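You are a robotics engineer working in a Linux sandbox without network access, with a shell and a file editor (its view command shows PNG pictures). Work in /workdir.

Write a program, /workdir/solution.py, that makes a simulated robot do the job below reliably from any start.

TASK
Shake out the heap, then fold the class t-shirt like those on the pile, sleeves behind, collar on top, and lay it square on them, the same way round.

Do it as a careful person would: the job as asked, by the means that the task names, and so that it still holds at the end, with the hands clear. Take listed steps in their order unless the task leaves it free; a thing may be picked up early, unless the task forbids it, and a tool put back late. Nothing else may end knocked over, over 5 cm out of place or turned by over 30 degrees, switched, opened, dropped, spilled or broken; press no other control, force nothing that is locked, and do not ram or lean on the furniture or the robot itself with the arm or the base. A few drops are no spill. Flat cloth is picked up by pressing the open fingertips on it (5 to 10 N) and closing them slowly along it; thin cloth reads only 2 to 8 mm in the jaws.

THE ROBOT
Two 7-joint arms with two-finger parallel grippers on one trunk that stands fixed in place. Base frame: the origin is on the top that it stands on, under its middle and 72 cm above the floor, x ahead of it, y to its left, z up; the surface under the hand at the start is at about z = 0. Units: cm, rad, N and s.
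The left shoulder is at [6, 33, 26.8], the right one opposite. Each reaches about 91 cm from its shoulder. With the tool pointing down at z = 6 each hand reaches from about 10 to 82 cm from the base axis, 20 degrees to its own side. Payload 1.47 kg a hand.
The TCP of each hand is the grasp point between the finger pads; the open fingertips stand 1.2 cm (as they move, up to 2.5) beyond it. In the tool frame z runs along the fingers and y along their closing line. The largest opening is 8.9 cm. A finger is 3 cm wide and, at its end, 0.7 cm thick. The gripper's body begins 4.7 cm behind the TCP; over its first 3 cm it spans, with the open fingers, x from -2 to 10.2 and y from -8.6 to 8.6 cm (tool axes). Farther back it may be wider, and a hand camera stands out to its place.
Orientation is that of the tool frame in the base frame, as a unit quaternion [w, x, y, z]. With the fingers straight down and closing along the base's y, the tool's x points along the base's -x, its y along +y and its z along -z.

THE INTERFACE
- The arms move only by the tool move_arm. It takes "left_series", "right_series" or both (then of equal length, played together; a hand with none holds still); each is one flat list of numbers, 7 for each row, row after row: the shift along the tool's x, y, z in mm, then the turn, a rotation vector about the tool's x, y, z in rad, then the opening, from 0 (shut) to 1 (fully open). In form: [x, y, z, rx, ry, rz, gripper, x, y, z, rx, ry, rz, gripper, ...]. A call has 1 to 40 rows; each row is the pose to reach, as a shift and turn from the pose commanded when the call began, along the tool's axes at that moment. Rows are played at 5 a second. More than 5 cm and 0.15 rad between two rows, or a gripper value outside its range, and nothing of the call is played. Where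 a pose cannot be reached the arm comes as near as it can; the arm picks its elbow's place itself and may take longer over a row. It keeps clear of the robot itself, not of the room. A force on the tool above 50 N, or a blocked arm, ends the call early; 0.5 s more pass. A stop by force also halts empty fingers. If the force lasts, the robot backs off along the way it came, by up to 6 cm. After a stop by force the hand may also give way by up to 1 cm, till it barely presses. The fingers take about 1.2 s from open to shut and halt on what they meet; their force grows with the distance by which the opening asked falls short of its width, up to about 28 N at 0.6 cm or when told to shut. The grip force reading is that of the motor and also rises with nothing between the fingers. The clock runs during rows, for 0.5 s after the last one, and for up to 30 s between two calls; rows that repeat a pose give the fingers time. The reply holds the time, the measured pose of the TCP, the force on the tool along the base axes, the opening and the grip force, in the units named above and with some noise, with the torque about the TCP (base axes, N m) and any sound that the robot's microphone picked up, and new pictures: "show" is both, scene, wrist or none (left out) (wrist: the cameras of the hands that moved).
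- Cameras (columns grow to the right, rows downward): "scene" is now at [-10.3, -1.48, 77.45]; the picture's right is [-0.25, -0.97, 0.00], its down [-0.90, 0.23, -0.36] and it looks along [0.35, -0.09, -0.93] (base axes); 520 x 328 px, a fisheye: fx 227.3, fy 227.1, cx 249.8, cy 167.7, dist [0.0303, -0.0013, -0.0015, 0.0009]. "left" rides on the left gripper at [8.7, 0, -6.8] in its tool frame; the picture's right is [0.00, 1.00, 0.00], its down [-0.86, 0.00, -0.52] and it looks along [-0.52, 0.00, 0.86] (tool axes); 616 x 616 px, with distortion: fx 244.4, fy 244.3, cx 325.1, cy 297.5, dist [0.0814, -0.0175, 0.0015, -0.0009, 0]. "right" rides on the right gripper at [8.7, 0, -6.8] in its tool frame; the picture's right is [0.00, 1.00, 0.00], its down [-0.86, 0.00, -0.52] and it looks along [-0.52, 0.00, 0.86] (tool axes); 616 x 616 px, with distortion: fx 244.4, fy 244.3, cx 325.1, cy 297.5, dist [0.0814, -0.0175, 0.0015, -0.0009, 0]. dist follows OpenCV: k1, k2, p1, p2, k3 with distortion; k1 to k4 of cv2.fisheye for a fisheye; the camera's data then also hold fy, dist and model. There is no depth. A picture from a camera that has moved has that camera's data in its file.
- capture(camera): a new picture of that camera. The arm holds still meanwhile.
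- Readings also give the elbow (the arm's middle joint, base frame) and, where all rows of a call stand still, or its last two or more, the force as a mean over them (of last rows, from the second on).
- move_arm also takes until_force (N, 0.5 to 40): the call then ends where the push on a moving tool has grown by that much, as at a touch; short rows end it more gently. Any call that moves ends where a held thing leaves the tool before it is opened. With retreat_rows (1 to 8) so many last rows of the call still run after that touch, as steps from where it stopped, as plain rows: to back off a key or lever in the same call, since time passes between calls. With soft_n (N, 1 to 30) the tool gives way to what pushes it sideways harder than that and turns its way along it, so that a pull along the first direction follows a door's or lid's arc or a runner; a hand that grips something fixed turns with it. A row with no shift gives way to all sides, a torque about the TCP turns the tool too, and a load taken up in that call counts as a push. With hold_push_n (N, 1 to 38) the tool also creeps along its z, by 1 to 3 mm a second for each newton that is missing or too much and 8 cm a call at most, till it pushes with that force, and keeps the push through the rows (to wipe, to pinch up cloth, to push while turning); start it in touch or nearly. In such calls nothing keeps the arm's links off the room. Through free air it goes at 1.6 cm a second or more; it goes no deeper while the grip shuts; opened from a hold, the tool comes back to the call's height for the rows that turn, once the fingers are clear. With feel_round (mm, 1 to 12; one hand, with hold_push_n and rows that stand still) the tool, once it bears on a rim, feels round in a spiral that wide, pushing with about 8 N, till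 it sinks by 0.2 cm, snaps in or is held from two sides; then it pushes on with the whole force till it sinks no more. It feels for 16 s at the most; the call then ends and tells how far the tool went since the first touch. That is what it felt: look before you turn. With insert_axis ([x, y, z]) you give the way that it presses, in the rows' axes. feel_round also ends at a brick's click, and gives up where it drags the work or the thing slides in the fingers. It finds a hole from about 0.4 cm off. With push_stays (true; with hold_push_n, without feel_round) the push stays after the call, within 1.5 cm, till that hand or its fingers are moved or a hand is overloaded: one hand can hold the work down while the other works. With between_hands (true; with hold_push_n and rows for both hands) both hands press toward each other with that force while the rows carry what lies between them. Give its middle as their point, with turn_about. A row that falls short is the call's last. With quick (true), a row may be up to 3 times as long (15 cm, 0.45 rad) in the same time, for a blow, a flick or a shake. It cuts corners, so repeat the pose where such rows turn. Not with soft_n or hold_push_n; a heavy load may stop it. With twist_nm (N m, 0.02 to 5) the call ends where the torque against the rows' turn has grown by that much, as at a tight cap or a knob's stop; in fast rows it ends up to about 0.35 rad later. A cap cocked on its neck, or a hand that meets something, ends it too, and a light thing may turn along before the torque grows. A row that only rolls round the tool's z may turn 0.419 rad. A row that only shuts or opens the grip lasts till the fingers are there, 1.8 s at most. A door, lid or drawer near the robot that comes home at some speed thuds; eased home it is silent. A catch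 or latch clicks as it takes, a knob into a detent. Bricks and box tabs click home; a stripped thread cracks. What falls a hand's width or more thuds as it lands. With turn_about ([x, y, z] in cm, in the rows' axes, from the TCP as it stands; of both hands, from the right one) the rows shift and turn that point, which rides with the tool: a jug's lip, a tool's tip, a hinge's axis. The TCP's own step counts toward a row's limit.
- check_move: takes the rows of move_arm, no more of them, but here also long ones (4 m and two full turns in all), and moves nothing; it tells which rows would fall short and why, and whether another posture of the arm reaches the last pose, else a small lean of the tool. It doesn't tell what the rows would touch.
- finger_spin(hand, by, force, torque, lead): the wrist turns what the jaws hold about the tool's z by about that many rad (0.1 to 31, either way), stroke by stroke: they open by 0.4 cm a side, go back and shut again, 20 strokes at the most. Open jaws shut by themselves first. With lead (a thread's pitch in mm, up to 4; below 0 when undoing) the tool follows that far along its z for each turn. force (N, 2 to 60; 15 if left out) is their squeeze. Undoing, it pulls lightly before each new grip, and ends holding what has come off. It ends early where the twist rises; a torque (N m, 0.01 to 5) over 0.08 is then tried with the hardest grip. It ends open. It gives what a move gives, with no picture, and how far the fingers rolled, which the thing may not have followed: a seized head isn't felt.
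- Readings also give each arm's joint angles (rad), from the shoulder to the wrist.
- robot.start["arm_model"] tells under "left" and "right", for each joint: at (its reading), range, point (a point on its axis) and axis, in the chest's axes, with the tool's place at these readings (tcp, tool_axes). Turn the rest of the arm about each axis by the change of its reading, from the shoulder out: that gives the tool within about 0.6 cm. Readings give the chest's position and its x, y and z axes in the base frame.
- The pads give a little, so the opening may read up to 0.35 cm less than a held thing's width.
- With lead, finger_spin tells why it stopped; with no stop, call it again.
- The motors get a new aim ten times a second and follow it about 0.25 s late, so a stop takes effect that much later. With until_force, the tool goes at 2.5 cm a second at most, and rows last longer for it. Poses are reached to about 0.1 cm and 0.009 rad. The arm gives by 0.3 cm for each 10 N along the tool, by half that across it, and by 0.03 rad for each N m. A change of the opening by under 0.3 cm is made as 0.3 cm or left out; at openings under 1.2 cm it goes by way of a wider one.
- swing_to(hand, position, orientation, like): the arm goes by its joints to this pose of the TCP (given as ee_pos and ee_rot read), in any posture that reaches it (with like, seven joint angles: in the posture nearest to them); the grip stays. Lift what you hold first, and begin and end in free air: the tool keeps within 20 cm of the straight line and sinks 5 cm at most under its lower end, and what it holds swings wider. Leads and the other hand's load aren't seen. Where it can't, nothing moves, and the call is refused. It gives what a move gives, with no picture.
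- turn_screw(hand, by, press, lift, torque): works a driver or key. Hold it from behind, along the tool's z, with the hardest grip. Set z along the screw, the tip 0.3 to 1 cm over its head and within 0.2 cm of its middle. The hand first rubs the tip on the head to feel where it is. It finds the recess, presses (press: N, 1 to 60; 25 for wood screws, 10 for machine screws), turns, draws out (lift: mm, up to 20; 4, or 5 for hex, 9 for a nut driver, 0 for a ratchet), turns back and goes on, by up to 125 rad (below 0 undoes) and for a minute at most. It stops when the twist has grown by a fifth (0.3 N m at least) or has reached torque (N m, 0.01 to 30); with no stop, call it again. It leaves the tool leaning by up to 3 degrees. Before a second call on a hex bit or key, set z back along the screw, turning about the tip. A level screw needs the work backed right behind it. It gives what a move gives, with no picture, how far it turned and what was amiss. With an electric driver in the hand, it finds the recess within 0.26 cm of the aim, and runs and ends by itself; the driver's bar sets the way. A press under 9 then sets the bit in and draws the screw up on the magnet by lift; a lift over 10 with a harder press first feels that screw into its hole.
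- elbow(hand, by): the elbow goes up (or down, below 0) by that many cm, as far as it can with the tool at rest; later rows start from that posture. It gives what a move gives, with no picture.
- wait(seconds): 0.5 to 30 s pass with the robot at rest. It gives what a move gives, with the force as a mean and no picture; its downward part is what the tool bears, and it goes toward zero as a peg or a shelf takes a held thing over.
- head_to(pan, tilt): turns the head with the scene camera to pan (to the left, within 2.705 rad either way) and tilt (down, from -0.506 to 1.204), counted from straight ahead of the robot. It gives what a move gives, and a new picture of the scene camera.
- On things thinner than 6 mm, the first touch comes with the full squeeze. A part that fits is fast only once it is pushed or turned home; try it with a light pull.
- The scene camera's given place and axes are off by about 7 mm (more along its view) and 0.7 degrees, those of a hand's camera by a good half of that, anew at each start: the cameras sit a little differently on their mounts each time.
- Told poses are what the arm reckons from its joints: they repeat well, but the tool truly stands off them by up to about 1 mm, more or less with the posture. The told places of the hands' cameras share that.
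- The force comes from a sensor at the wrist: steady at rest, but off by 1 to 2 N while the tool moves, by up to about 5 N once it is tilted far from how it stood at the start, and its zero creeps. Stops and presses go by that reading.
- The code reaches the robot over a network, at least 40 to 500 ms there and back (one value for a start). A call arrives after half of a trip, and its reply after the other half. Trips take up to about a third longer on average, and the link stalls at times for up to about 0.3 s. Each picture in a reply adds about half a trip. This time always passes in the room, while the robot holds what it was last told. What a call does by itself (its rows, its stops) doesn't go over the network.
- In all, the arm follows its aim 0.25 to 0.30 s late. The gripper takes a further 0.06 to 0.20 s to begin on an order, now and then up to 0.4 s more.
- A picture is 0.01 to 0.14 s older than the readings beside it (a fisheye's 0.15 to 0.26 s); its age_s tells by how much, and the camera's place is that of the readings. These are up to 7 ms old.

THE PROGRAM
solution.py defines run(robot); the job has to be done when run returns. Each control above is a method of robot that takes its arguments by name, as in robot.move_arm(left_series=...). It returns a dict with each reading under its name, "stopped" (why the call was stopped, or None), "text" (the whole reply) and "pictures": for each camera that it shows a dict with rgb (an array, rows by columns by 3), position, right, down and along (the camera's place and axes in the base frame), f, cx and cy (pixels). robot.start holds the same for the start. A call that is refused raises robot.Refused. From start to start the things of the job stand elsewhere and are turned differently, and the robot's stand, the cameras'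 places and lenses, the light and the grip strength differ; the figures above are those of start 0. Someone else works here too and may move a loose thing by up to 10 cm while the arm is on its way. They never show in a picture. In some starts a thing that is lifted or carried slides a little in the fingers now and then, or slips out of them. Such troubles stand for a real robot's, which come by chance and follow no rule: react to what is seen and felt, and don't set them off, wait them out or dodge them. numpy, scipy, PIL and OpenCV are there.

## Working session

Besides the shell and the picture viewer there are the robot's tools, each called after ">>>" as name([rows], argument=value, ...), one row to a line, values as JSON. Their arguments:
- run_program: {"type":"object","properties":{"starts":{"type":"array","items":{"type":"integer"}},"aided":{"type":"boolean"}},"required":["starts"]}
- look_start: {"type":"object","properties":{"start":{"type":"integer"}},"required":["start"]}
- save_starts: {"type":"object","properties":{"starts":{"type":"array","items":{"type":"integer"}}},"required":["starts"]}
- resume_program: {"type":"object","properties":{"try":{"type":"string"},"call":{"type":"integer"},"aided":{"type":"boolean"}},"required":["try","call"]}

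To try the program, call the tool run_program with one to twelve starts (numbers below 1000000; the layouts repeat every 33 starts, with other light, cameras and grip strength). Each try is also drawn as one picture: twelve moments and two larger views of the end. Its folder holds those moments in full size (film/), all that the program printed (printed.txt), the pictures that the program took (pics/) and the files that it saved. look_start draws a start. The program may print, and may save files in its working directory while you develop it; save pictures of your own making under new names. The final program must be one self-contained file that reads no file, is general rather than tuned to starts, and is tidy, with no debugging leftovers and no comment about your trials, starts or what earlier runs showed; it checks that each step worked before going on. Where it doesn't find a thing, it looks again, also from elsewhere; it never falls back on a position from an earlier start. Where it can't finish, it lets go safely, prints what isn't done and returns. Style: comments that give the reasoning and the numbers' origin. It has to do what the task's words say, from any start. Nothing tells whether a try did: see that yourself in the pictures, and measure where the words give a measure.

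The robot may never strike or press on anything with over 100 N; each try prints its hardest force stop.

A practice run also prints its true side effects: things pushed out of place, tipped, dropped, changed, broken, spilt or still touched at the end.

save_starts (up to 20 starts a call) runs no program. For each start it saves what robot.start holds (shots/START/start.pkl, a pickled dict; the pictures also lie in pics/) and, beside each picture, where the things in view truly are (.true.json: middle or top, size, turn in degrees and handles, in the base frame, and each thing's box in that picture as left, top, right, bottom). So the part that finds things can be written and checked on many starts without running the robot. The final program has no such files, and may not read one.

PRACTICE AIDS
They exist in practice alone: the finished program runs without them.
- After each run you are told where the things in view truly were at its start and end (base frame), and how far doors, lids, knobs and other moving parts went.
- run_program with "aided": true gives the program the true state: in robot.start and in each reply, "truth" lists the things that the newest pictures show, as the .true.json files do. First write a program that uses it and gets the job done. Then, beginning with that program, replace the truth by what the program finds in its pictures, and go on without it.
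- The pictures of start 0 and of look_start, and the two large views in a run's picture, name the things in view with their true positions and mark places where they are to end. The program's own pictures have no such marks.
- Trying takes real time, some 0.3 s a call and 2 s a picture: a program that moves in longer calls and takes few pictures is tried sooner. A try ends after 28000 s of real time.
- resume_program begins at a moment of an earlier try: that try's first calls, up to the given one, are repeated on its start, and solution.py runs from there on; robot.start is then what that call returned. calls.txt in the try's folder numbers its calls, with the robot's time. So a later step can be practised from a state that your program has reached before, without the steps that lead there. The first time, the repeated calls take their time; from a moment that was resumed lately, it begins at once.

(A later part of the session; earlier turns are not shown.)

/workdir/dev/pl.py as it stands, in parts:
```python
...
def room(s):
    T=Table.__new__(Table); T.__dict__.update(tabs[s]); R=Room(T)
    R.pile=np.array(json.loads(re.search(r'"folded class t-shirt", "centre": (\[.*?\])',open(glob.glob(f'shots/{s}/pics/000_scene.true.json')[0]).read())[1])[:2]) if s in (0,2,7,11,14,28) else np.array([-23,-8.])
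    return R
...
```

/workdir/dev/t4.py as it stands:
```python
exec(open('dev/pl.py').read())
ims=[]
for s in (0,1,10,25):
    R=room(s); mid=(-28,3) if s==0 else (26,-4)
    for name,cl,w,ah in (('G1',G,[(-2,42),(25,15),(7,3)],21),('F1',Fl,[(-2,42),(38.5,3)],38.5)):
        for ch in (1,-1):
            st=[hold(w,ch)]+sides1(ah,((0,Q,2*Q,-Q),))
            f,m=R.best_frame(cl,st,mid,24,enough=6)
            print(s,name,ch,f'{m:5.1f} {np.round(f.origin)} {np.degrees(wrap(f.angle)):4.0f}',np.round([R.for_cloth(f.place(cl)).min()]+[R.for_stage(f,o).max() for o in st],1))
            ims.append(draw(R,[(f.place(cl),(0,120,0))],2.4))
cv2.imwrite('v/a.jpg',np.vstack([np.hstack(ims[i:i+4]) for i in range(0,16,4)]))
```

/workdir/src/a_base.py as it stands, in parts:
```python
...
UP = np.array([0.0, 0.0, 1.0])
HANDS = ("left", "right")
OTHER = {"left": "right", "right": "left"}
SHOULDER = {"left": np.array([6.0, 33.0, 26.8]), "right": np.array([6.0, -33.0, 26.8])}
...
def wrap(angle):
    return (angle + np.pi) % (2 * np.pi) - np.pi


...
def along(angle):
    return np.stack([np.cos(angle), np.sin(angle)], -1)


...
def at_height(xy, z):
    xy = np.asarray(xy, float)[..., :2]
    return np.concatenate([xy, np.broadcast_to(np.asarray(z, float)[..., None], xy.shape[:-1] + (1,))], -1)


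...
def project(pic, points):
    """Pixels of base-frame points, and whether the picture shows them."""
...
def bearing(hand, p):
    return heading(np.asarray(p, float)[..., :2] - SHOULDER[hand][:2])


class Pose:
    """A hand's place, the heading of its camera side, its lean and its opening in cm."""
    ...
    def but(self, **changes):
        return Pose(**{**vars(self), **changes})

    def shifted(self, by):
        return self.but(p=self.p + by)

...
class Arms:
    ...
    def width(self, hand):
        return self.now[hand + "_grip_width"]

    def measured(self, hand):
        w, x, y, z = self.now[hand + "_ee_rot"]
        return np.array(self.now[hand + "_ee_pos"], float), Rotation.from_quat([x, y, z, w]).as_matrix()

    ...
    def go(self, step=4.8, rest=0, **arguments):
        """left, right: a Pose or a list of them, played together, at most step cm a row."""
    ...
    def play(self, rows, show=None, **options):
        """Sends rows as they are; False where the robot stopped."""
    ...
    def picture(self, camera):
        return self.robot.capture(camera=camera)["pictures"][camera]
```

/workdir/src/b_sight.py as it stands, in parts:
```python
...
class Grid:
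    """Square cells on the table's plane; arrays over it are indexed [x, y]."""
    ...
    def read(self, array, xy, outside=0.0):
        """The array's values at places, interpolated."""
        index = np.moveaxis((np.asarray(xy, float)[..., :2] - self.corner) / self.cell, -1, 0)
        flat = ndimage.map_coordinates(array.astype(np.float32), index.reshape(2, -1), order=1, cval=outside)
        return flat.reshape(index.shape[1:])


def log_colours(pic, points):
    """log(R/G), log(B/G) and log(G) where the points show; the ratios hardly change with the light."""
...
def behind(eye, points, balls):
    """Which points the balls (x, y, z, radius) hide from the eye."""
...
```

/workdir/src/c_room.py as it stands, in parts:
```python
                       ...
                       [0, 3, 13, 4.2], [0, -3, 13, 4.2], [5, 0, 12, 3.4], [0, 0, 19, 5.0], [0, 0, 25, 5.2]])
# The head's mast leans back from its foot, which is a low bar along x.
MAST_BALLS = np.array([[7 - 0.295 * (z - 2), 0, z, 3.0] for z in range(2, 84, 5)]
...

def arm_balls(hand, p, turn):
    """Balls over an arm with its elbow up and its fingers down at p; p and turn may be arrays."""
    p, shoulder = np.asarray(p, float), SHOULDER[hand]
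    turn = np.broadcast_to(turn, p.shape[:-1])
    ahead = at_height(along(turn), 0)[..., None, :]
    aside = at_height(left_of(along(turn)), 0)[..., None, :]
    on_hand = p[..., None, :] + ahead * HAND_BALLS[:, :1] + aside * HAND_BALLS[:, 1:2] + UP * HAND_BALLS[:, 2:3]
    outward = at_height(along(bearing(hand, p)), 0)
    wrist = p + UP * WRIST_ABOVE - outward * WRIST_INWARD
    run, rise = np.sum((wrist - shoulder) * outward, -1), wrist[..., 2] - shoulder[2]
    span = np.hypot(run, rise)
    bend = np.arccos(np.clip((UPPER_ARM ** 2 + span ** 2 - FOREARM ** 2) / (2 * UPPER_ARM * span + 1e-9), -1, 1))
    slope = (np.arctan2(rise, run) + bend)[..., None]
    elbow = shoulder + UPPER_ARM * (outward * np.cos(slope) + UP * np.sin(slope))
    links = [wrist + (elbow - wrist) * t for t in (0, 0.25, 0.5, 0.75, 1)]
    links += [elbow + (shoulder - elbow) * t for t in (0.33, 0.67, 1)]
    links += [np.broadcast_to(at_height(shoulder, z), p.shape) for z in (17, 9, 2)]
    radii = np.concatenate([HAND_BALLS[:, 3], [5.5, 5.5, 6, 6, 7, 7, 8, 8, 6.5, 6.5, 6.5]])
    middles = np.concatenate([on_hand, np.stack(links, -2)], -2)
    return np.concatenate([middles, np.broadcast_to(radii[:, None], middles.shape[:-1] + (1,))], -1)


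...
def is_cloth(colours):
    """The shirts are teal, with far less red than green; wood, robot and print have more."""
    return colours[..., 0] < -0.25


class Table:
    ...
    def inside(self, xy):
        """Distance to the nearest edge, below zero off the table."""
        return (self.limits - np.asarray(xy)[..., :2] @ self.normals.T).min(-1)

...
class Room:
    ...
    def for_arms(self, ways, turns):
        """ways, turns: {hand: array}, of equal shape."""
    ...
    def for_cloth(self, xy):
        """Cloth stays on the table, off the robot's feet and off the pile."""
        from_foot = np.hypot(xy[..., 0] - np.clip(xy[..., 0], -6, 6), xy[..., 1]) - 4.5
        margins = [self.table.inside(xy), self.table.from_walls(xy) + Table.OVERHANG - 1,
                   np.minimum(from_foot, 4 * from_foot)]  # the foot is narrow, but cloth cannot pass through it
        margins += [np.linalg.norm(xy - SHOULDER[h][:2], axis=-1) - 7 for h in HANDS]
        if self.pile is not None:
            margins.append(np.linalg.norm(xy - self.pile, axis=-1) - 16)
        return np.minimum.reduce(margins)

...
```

View /workdir/v/a.jpg

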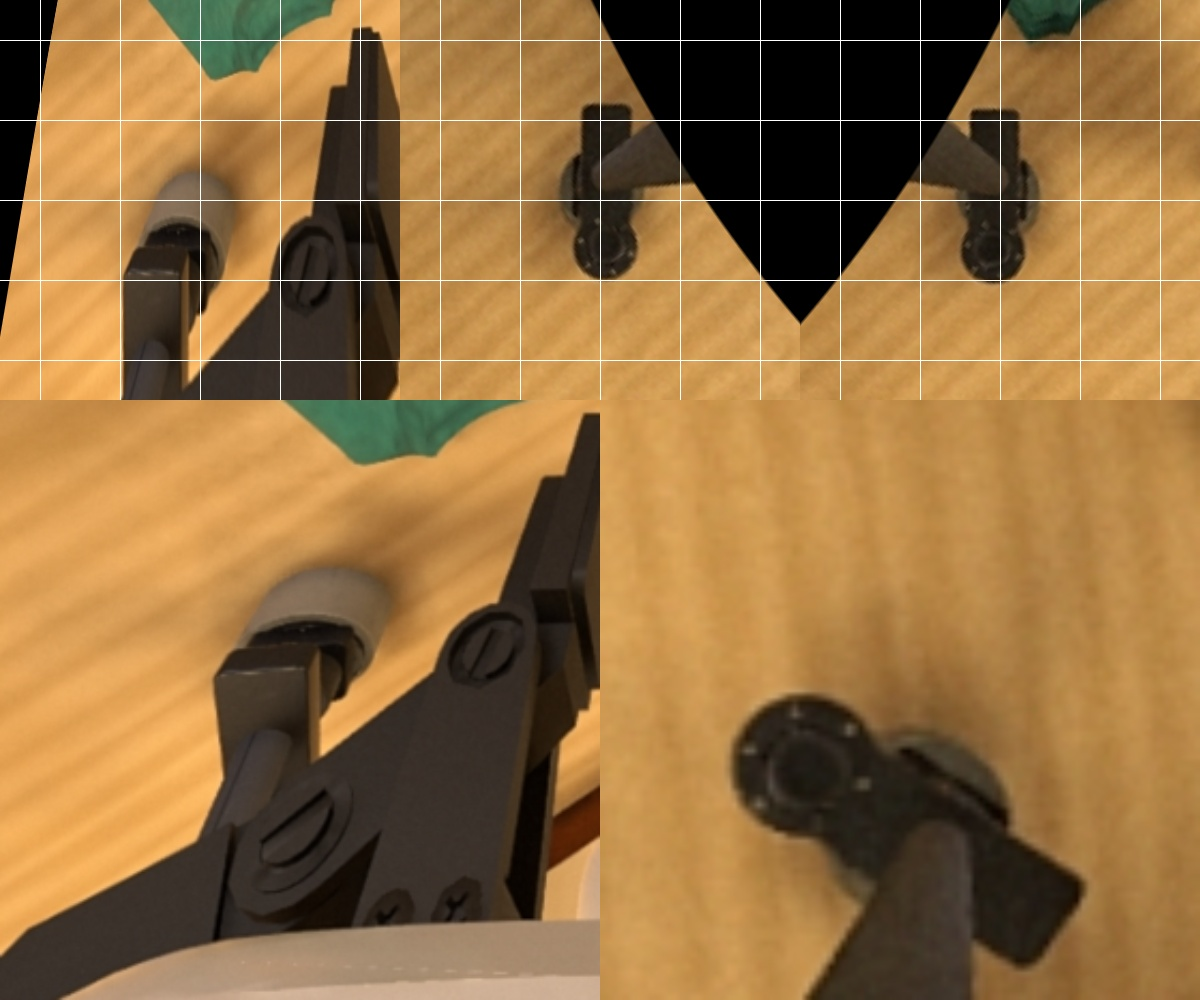

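```bash
cd /workdir && python - <<'EOF'
s=open('src/c_room.py').read()
a=s.index("# The head's mast"); b=s.index("def arm_balls")
s=s[:a]+'''# The head stands on a post, a bar along x some 10 cm up, and a thin mast that leans back.
MAST_BALLS = np.array([[0, 0, 3, 4.8]] + [[x, 0, 9.5, 3.3] for x in (-8.5, -4, 0, 4.6)]
                      + [[-1 - 0.22 * (z - 11.5), 0, z, 2.4] for z in range(14, 72, 4)] + [[-16, 0, 79, 9]])


'''+s[b:]
s=s.replace("np.hypot(xy[..., 0] - np.clip(xy[..., 0], -6, 6), xy[..., 1]) - 4.5","np.hypot(xy[..., 0] - np.clip(xy[..., 0], -7.5, 3.5), xy[..., 1]) - 4.5")
s=s.replace("margins = [self.table.inside(xy), self","margins = [self.table.inside(xy) + 1, self")
open('src/c_room.py','w').write(s)
s=open('dev/pl.py').read().replace("s*21,","s*19.5,")
open('dev/pl.py','w').write(s)
EOF
python dev/t4.py | grep -v G1
```

```text
0 F1 1  -3.6 [-21.   1.]   90 [-3.  -3.6  4.7 -1.6  0.2 -2.6]
0 F1 -1  -1.4 [-10.   2.]  165 [ 0.1 -1.4 -0.5 -1.4  3.3 -1.3]
1 F1 1  -0.0 [14.  8.]  -45 [-0.7 -0.   4.1  3.2  1.5  3. ]
1 F1 -1  -0.0 [14.  8.]  -45 [-0.7 -0.   4.1  3.2  1.5  3. ]
10 F1 1  -1.1 [12. -9.]   39 [-2.1  2.5  1.1 10.8 -0.4  2.5]
10 F1 -1  -0.1 [ 32. -11.]  120 [-0.5  0.   3.9 -0.1  5.7  0.4]
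25 F1 1  -1.5 [ 13. -18.]   36 [-2.1 -1.3 -1.  14.8 -1.5 -0.9]
25 F1 -1  -0.2 [36. 10.] -126 [ 0.9 -0.2  2.1  0.2  5.3  0.4]
```

```bash
cd /workdir && cat > src/d_hands.py <<'EOF'


# ---------------------------------------------------------------- the hands at work

TOUCH = 2.8  # height of the TCP over what the nearly shut fingertips rest on
PINCH_SPAN = 3.0
QUARTERS = np.arange(4) * np.pi / 2


class Setback(Exception):
    """A step has not worked; the job goes on from what is then seen."""


class Hands(Arms):
    def __init__(self, robot):
        super().__init__(robot)
        self.room, self.holding = None, set()

    def balls(self, hand):
        pose = self.pose(hand)
        return arm_balls(hand, pose.p, pose.turn)

    def move(self, **arguments):
        """Like go, and makes sure that the hands arrived and still hold what they held."""
        went = self.go(**arguments)
        self.check_grips()
        if not went and "until_force" not in arguments:
            raise Setback(self.now["stopped"])
        for hand in HANDS if went else ():
            goal = arguments.get(hand)
            goal = goal[-1] if isinstance(goal, list) else goal
            if goal and "until_force" not in arguments and np.linalg.norm(self.measured(hand)[0] - goal.p) > 2:
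                raise Setback(f"the {hand} hand fell short of where it was sent")

    def check_grips(self):
        lost = {h for h in self.holding if self.width(h) < 0.08}  # one layer reads 0.2 cm
        self.holding -= lost
        if lost:
            raise Setback(f"the cloth is not in the {' and '.join(sorted(lost))} hand")

    def margin(self, poses):
        """poses: {hand: list of Pose}, played together."""
        return self.room.for_arms({h: np.array([q.p for q in way]) for h, way in poses.items()},
                                  {h: np.array([q.turn for q in way]) for h, way in poses.items()})

    def facing(self, hand, p, turn):
        """The heading as the wrist would take it at p."""
        return bearing(hand, p) + wrap(turn - bearing(hand, p))

    def choose(self, options, enough=2.5):
        """Of options, each {hand: list of Pose}, the one with room that rolls the wrists least."""
        busy = {h: self.pose(h) for h in self.holding}
        now = {h: self.pose(h) for h in HANDS}

        def room_for(option):
            count = len(next(iter(option.values())))
            return self.margin({**{h: [q] * count for h, q in busy.items()}, **option}).min()

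        def roll(option):
            return sum(abs(way[0].turn - now[h].turn) for h, way in option.items())

        best = max(options, key=lambda option: min(room_for(option), enough) - 0.2 * roll(option))
        return best, room_for(best)

    def parked(self, hand):
        """Folded up beside its own shoulder, on the side where the hand is now."""
        side = 1 if hand == "left" else -1
        angle = side * (0.2 if abs(bearing(hand, self.pose(hand).p)) < np.pi / 2 else -2.8)
        return Pose(at_height(SHOULDER[hand][:2] + 24 * along(angle), 46), angle, opening=PINCH_SPAN)

    @staticmethod
    def route(hand, start, goal, height, tucked):
        """Corners of a way up, across and down, as (bearing, radius, height, roll, opening)."""
        def polar(pose):
            angle = bearing(hand, pose.p)
            return np.array([angle, np.linalg.norm(pose.p[:2] - SHOULDER[hand][:2]), pose.p[2],
                             pose.turn - angle, pose.opening])

        keys = np.array([polar(start)] * 3 + [polar(goal)] * 3)
        keys[1:5, 2] = np.maximum(keys[1:5, 2], height)
        # The farther out, the lower the hand can be held.
        for key in keys[1:5]:
            key[2] = min(key[2], max(2 + np.sqrt(max(60 ** 2 - (key[1] - WRIST_INWARD) ** 2, 0)), 14))
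        if tucked:
            keys[2:4, 1], keys[2:4, 2] = 17.5, max(height, 32)  # so the hand passes between its base and the mast
        return keys

    @staticmethod
    def rows_through(routes):
        rows = {h: [] for h in routes}
        for leg in range(5):
            steps = [k[leg + 1] - k[leg] for k in routes.values()]
            radius = max(k[leg:leg + 2, 1].max() for k in routes.values())
            count = max(max(np.linalg.norm([s[0] * radius, s[1], s[2]]) / 5, abs(s[0] + s[3]) / 0.3,
                            abs(s[0]) / 0.25, abs(s[3]) / 0.35) for s in steps)
            count = int(np.ceil(count - 0.02))
            for (h, keys), step in zip(routes.items(), steps):
                for k in range(count):
                    angle, r, z, roll, opening = keys[leg] + step * (k + 1) / count
                    rows[h].append(Pose(at_height(SHOULDER[h][:2] + r * along(angle), z), angle + roll, opening=opening))
        return rows

    def travel(self, height=10.0, show=None, **goals):
        """Takes hands to poses by a way that has room; an empty hand that is in the way is parked."""
        now = {h: self.pose(h) for h in HANDS}
        plans = [goals]
        for idle in set(HANDS) - set(goals) - self.holding:
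            plans.append({**goals, idle: self.parked(idle)})
        best = (-np.inf, None)
        for level, tucked in ((0, False), (24, False), (32, True), (44, False), (44, True)):
            for plan in plans:
                routes = {h: self.route(h, now[h], plan[h], max(level, height), tucked) for h in plan}
                for order in [[tuple(plan)]] + ([[(h,), (OTHER[h],)] for h in HANDS] if len(plan) == 2 else []):
                    rows = {h: [now[h]] for h in HANDS}
                    for group in order:
                        part = self.rows_through({h: routes[h] for h in group})
                        count = len(part[group[0]])
                        for h in HANDS:
                            rows[h] += part.get(h, rows[h][-1:] * count)
                    margins = self.margin(rows)
                    ends = min(margins[0], self.margin({h: [q] for h, q in goals.items()})[0], 1.5)
                    spare = margins.min() - ends
                    if spare > best[0] + 0.3:
                        best = (spare, {h: rows[h][1:] + rows[h][-1:] for h in plan}, margins.min())
                    if spare > -0.3:
                        break
                if best[0] > -0.3:
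                    break
            if best[0] > -0.3:
                break
        if best[0] < -0.3 and best[2] < -1.5:
            raise Setback("there is no room for the hands to pass")
        went = self.play(best[1], quick=True, show=show)
        self.check_grips()
        if not went or any(np.linalg.norm(self.measured(h)[0] - way[-1].p) > 2 for h, way in best[1].items()):
            raise Setback(self.now["stopped"] or "a hand fell short of where it was sent")

    def pinch(self, poses, span=PINCH_SPAN):
        """Presses the open fingertips on the cloth with 7 N and closes them slowly along it."""
        self.travel(**{h: q.but(p=q.p + 0.3 * UP, opening=span) for h, q in poses.items()})
        openings = [span, span] + list(np.arange(span - 0.7, 0.8, -0.7)) + [0.0]
        self.play({h: [self.pose(h).but(opening=o) for o in openings] for h in poses}, hold_push_n=7)
        self.holding |= set(poses)
        self.check_grips()

    def let_go(self, *hands, rise=9.0):
        ways = {}
        for hand in hands:
            pose = self.pose(hand).but(opening=PINCH_SPAN)
            ways[hand] = [pose, pose.shifted(rise * UP)]
        self.holding -= set(hands)
        if ways:
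            self.move(**ways)

    def shake(self, direction):
        """Three jerks of 7 cm to each side, each with a drop of 4 cm."""
        off = [s * 7 * at_height(direction, 0) - dip * UP for s, dip in ((1, 0), (-1, 4), (1, 0), (-1, 4), (1, 0))]
        rows = {h: [self.pose(h).shifted(o) for o in off] + [self.pose(h)] * 2 for h in self.holding}
        self.play(rows, quick=True)
        self.check_grips()
EOF
cat >> src/b_sight.py <<'EOF'


class View:
    """The cloth around a place as seen from above, put together from pictures."""

    def __init__(self, sights, middle, height=0.5, half=34.0, cell=0.25):
        """sights: (picture, balls that stand in its way), the best first."""
        self.grid = Grid(middle, half, cell)
        points = at_height(self.grid.xy, height)
        self.colours, self.seen = np.zeros(points.shape, np.float32), np.zeros(points.shape[:2], bool)
        for pic, balls in sights:
            colours, seen = log_colours(pic, points)
            seen &= ~behind(pic["position"], points, balls) & ~self.seen
            if pic["model"] != "fisheye":
                # The fingertips reach up to 25 rows below the middle of a hand camera's picture.
                seen &= project(pic, points)[0][..., 1] < pic["cy"] + 20
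            self.colours[seen] = colours[seen]
            self.seen |= seen
        self.teal = self.seen & is_cloth(self.colours)

    def cloth(self, allowed=True):
        """The largest piece of cloth, its print included."""
        labels, count = ndimage.label(ndimage.binary_opening(self.teal & allowed))
        if not count:
            return np.zeros_like(self.teal)
        piece = labels == 1 + np.argmax(np.bincount(labels.ravel())[1:])
        return ndimage.binary_fill_holes(piece | (self.orange() & hull(piece)))

    def orange(self):
        """The print is redder and much less blue than the table's wood."""
        wood = np.median(self.colours[self.seen & ~self.teal & ndimage.binary_dilation(self.teal, iterations=24)], 0)
        off = self.colours - wood
        return ndimage.binary_opening(self.seen & (off[..., 0] > 0.1) & (off[..., 1] < -0.2) & (off[..., 2] > -0.65))

    def area(self, mask):
        return np.count_nonzero(mask) * self.grid.cell ** 2


def hull(mask):
    filled = np.zeros(mask.shape, np.uint8)
    if mask.any():
        cv2.fillConvexPoly(filled, cv2.convexHull(cv2.findNonZero(mask.astype(np.uint8))), 1)
    return filled > 0
EOF
python - <<'EOF'
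import sys,glob,json
exec(''.join(open(f).read() for f in sorted(glob.glob('/workdir/src/[abc]_*.py'))))
def load(path):
    p=json.load(open(path[:-4]+'.json')); p['rgb']=cv2.imread(path)[...,::-1].copy()
    for k in ('position','right','down','along'): p[k]=np.array(p[k])
    return p
ims=[]
for s in (3,5,6,8,10,12):
    p=load(sorted(glob.glob(f'/workdir/runs/007_start{s}/pics/*_right.png'))[-1])
    v=View([(p,[])],(28,-4)); m=v.cloth(); o=v.orange()
    im=np.exp(np.stack([v.colours[...,0]+v.colours[...,2],v.colours[...,2],v.colours[...,1]+v.colours[...,2]],-1)).clip(0,255).astype('u1')
    im[m^ndimage.binary_erosion(m)]=(255,0,255); im[o]=(255,0,0); ims.append(im[::-1,::-1,::-1])
    ins=m&~v.teal
    print(s,np.round(np.median(v.colours[v.teal],0),2),np.round(np.median(v.colours[v.seen&~m&ndimage.binary_dilation(m,iterations=24)],0),2),np.round(np.percentile(v.colours[ins],[20,50,80],axis=0),2).tolist() if ins.any() else '')
cv2.imwrite('/workdir/v/a.jpg',cv2.resize(np.vstack([np.hstack(ims[:3]),np.hstack(ims[3:])]),None,fx=1.5,fy=1.5))
EOF
```

```text
3 [-0.63 -0.32  4.6 ] [ 0.17 -0.58  4.96] [[-0.11, -1.01, 4.54], [0.19, -0.65, 4.72], [0.32, -0.4, 4.83]]
5 [-0.61 -0.3   4.71] [ 0.21 -0.58  5.05] [[0.33, -1.1, 4.85], [0.38, -1.02, 4.91], [0.41, -0.97, 4.93]]
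6 [-0.59 -0.34  4.79] [ 0.21 -0.6   5.17] [[0.34, -1.06, 4.91], [0.38, -0.99, 5.0], [0.41, -0.93, 5.03]]
8 [-0.6  -0.28  4.65] [ 0.23 -0.58  4.92] [[0.37, -1.04, 4.9], [0.4, -0.98, 4.92], [0.42, -0.87, 4.94]]
10 [-0.53 -0.31  4.6 ] [ 0.29 -0.59  4.87] [[0.42, -1.08, 4.86], [0.45, -0.99, 4.88], [0.49, -0.93, 4.95]]
12 [-0.59 -0.3   4.62] [ 0.24 -0.59  4.94] [[-0.25, -0.3, 4.51], [-0.25, -0.3, 4.51], [-0.25, -0.3, 4.51]]
```

View /workdir/v/a.jpg

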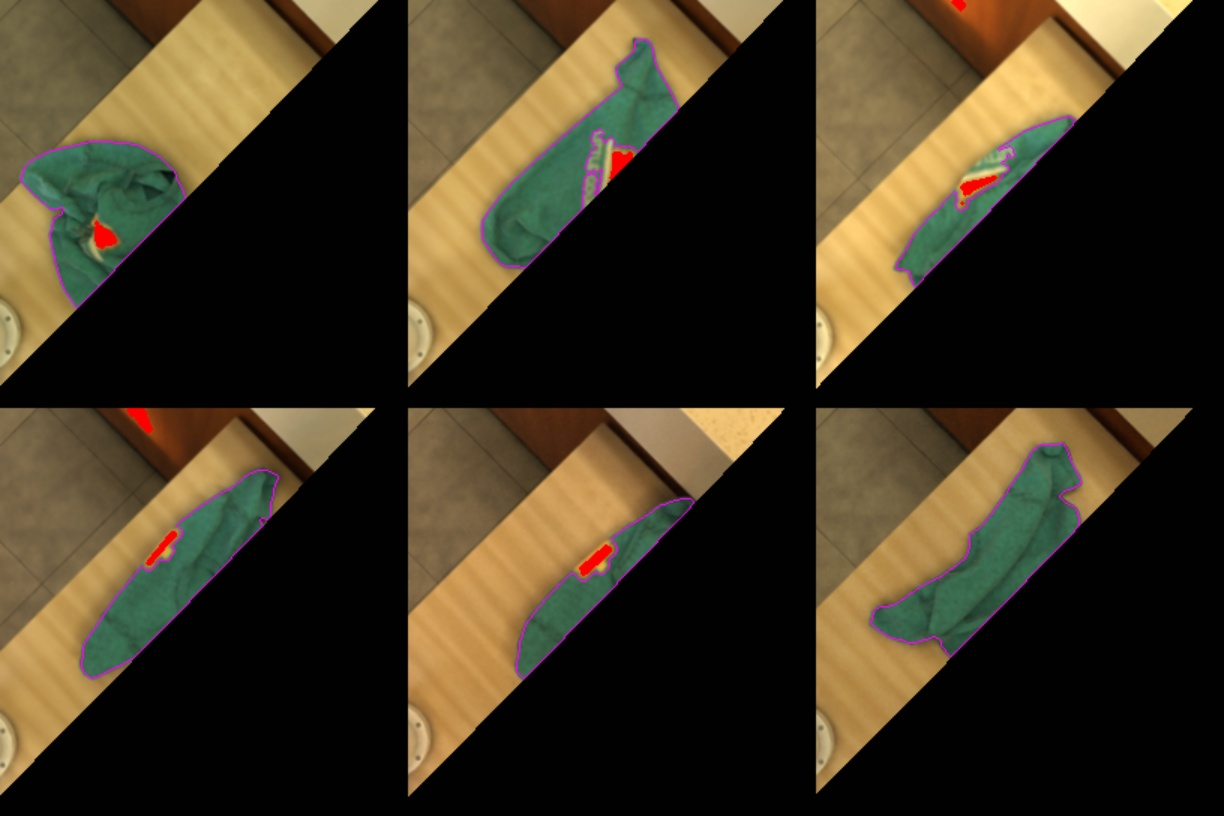

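```bash
cd /workdir; ls; ls src dev runs; cat src/a_base.py src/b_sight.py
```

```text
dev
pics
runs
shots
solution.py
src
start0
v
dev:
base0.py
cam.py
dbg.py
e7.py
e8.py
kin.py
mont.py
pl.py
sheet.py
t1.py
t2.py
t3.py
t4.py
tabs.pkl
tops.py

runs:
002_start1
004_start1
005_start3
005_start4
006_start10
006_start12
006_start13
006_start15
006_start16
006_start18
006_start3
006_start4
006_start5
006_start6
006_start8
006_start9
007_start0
007_start1
007_start10
007_start12
007_start13
007_start18
007_start3
007_start4
007_start5
007_start6
007_start8
007_start9
008_start0
008_start1
008_start10
008_start11
008_start14
008_start17
008_start2
008_start20
008_start25
008_start28
008_start6
008_start7

src:
a_base.py
b_sight.py
c_room.py
d_hands.py
import numpy as np
import cv2
from scipy import ndimage, optimize
from scipy.spatial.transform import Rotation

UP = np.array([0.0, 0.0, 1.0])
HANDS = ("left", "right")
OTHER = {"left": "right", "right": "left"}
SHOULDER = {"left": np.array([6.0, 33.0, 26.8]), "right": np.array([6.0, -33.0, 26.8])}
MAX_OPENING = 8.9


def unit(v):
    v = np.asarray(v, float)
    return v / (np.linalg.norm(v, axis=-1, keepdims=True) + 1e-12)


def wrap(angle):
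    return (angle + np.pi) % (2 * np.pi) - np.pi


def heading(v):
    v = np.asarray(v, float)
    return np.arctan2(v[..., 1], v[..., 0])


def along(angle):
    return np.stack([np.cos(angle), np.sin(angle)], -1)


def left_of(v):
    v = np.asarray(v, float)
    return np.stack([-v[..., 1], v[..., 0]], -1)


def at_height(xy, z):
    xy = np.asarray(xy, float)[..., :2]
    return np.concatenate([xy, np.broadcast_to(np.asarray(z, float)[..., None], xy.shape[:-1] + (1,))], -1)


# ---------------------------------------------------------------- cameras

def project(pic, points):
    """Pixels of base-frame points, and whether the picture shows them."""
    d = np.asarray(points, float) - pic["position"]
    x, y, z = d @ pic["right"], d @ pic["down"], d @ pic["along"]
    k = pic["dist"]
    if pic["model"] == "fisheye":
        r = np.hypot(x, y) + 1e-9
        angle = np.arctan2(r, z)
        bent = angle * np.polyval([k[3], k[2], k[1], k[0], 1.0], angle ** 2)
        u, v = x / r * bent, y / r * bent
        seen = angle < 1.05  # the lens goes black a little beyond this
    else:
        a, b = x / np.maximum(z, 1e-3), y / np.maximum(z, 1e-3)
        r2 = a * a + b * b
        gain = np.polyval([k[4], k[1], k[0], 1.0], r2)
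        u = a * gain + 2 * k[2] * a * b + k[3] * (r2 + 2 * a * a)
        v = b * gain + k[2] * (r2 + 2 * b * b) + 2 * k[3] * a * b
        seen = (z > 0.1) & (r2 < 3.2)  # the picture's corners; beyond, the polynomial turns back
    px = np.stack([pic["f"] * u + pic["cx"], pic["fy"] * v + pic["cy"]], -1)
    rows, cols = pic["rgb"].shape[:2]
    seen &= (px[..., 0] > 1) & (px[..., 0] < cols - 2) & (px[..., 1] > 1) & (px[..., 1] < rows - 2)
    return px, seen


# ---------------------------------------------------------------- moving

def tool_axes(camera_heading, lean=(0.0, 0.0)):
    """Fingers down, the camera's side toward a heading; then the fingertips swung out by lean (rad)."""
    c, s = np.cos(camera_heading), np.sin(camera_heading)
    upright = np.array([[c, s, 0.0], [s, -c, 0.0], [0.0, 0.0, -1.0]])
    return Rotation.from_rotvec([lean[1], -lean[0], 0.0]).as_matrix() @ upright


def bearing(hand, p):
    return heading(np.asarray(p, float)[..., :2] - SHOULDER[hand][:2])


class Pose:
    """A hand's place, the heading of its camera side, its lean and its opening in cm."""

    def __init__(self, p, turn, lean=(0.0, 0.0), opening=0.0):
        self.p, self.turn = np.array(p, float), float(turn)
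        self.lean, self.opening = np.array(lean, float), float(opening)

    def but(self, **changes):
        return Pose(**{**vars(self), **changes})

    def shifted(self, by):
        return self.but(p=self.p + by)

    def toward(self, other, t):
        return Pose(**{k: v + (vars(other)[k] - v) * t for k, v in vars(self).items()})

    def axes(self):
        return tool_axes(self.turn, self.lean)


class Arms:
    """Moves the hands through poses given in the base frame."""

    def __init__(self, robot):
        self.robot, self.now = robot, robot.start
        self.asked = {h: self.now[h + "_grip_width"] for h in HANDS}

    def call(self, name, **arguments):
        self.now = getattr(self.robot, name)(**arguments)
        return self.now

    def width(self, hand):
        return self.now[hand + "_grip_width"]

    def measured(self, hand):
        w, x, y, z = self.now[hand + "_ee_rot"]
        return np.array(self.now[hand + "_ee_pos"], float), Rotation.from_quat([x, y, z, w]).as_matrix()

    def pose(self, hand):
        p, axes = self.measured(hand)
        lean = unit(axes[:2, 2]) * np.arccos(np.clip(-axes[2, 2], -1, 1))
        upright = Rotation.from_rotvec([-lean[1], lean[0], 0.0]).as_matrix() @ axes
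        # The last joint reads zero with the camera facing away from the shoulder; it tells which
        # of the headings a full turn apart the wrist is really at.
        roll = self.now[hand + "_joint angles"][6] * (1 if hand == "left" else -1)
        guess = bearing(hand, p) + roll
        return Pose(p, guess + wrap(heading(upright[:, 0]) - guess), lean, self.asked[hand])

    def go(self, step=4.8, rest=0, **arguments):
        """left, right: a Pose or a list of them, played together, at most step cm a row."""
        ways = {h: arguments.pop(h) for h in HANDS if h in arguments}
        ways = {h: [self.pose(h)] + (w if isinstance(w, list) else [w]) for h, w in ways.items()}
        legs = max(len(w) for w in ways.values())
        ways = {h: w + w[-1:] * (legs - len(w)) for h, w in ways.items()}
        most_turn = 0.42 if arguments.get("quick") else 0.14
        rows = {h: [] for h in ways}
        for i in range(1, legs):
            count = 1
            for w in ways.values():
                a, b = w[i - 1], w[i]
                swing = np.hypot(b.turn - a.turn, np.linalg.norm(b.lean - a.lean))
                count = max(count, np.linalg.norm(b.p - a.p) / step, swing / most_turn)
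            count = int(np.ceil(count - 0.01))
            for h, w in ways.items():
                rows[h] += [w[i - 1].toward(w[i], (k + 1) / count) for k in range(count)]
        return self.play({h: r + r[-1:] * rest for h, r in rows.items()}, **arguments)

    def play(self, rows, show=None, **options):
        """Sends rows as they are; False where the robot stopped."""
        total = len(next(iter(rows.values())))
        for first in range(0, total, 40):
            series = {}
            for hand, poses in rows.items():
                p, axes = self.measured(hand)
                numbers = []
                for pose in poses[first:first + 40]:
                    numbers += [*(10 * axes.T @ (pose.p - p)),
                                *Rotation.from_matrix(axes.T @ pose.axes()).as_rotvec(),
                                np.clip(pose.opening / MAX_OPENING, 0, 1)]
                    self.asked[hand] = pose.opening
                series[hand + "_series"] = [round(float(n), 4) for n in numbers]
            if show and first + 40 >= total:
                series["show"] = show
            if self.call("move_arm", **series, **options)["stopped"]:
                return False
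        return True

    def picture(self, camera):
        return self.robot.capture(camera=camera)["pictures"][camera]


# ---------------------------------------------------------------- seeing from above

class Grid:
    """Square cells on the table's plane; arrays over it are indexed [x, y]."""

    def __init__(self, middle, half, cell):
        self.cell, self.corner = cell, np.asarray(middle, float)[:2] - half
        steps = np.arange(0, 2 * half, cell)
        self.xy = self.corner + np.stack(np.meshgrid(steps, steps, indexing="ij"), -1)

    def read(self, array, xy, outside=0.0):
        """The array's values at places, interpolated."""
        index = np.moveaxis((np.asarray(xy, float)[..., :2] - self.corner) / self.cell, -1, 0)
        flat = ndimage.map_coordinates(array.astype(np.float32), index.reshape(2, -1), order=1, cval=outside)
        return flat.reshape(index.shape[1:])


def log_colours(pic, points):
    """log(R/G), log(B/G) and log(G) where the points show; the ratios hardly change with the light."""
    px, seen = project(pic, points)
    px = np.where(seen[..., None], px, 0).astype(np.float32)
    smooth = cv2.GaussianBlur(pic["rgb"].astype(np.float32), (0, 0), 0.7)
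    r, g, b = np.moveaxis(np.log(cv2.remap(smooth, px[..., 0], px[..., 1], cv2.INTER_LINEAR) + 3), -1, 0)
    return np.stack([r - g, b - g, g], -1), seen


def behind(eye, points, balls):
    """Which points the balls (x, y, z, radius) hide from the eye."""
    rays = unit(points - eye).astype(np.float32)
    hidden = np.zeros(rays.shape[:-1], bool)
    for ball in balls:
        distance = np.linalg.norm(ball[:3] - eye)
        if distance > ball[3]:
            hidden |= rays @ ((ball[:3] - eye) / distance) > np.sqrt(1 - (ball[3] / distance) ** 2)
    return hidden


class View:
    """The cloth around a place as seen from above, put together from pictures."""

    def __init__(self, sights, middle, height=0.5, half=34.0, cell=0.25):
        """sights: (picture, balls that stand in its way), the best first."""
        self.grid = Grid(middle, half, cell)
        points = at_height(self.grid.xy, height)
        self.colours, self.seen = np.zeros(points.shape, np.float32), np.zeros(points.shape[:2], bool)
        for pic, balls in sights:
            colours, seen = log_colours(pic, points)
            seen &= ~behind(pic["position"], points, balls) & ~self.seen
            if pic["model"] != "fisheye":
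                # The fingertips reach up to 25 rows below the middle of a hand camera's picture.
                seen &= project(pic, points)[0][..., 1] < pic["cy"] + 20
            self.colours[seen] = colours[seen]
            self.seen |= seen
        self.teal = self.seen & is_cloth(self.colours)

    def cloth(self, allowed=True):
        """The largest piece of cloth, its print included."""
        labels, count = ndimage.label(ndimage.binary_opening(self.teal & allowed))
        if not count:
            return np.zeros_like(self.teal)
        piece = labels == 1 + np.argmax(np.bincount(labels.ravel())[1:])
        return ndimage.binary_fill_holes(piece | (self.orange() & hull(piece)))

    def orange(self):
        """The print is redder and much less blue than the table's wood."""
        wood = np.median(self.colours[self.seen & ~self.teal & ndimage.binary_dilation(self.teal, iterations=24)], 0)
        off = self.colours - wood
        return ndimage.binary_opening(self.seen & (off[..., 0] > 0.1) & (off[..., 1] < -0.2) & (off[..., 2] > -0.65))

    def area(self, mask):
        return np.count_nonzero(mask) * self.grid.cell ** 2


def hull(mask):
    filled = np.zeros(mask.shape, np.uint8)
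    if mask.any():
        cv2.fillConvexPoly(filled, cv2.convexHull(cv2.findNonZero(mask.astype(np.uint8))), 1)
    return filled > 0
```

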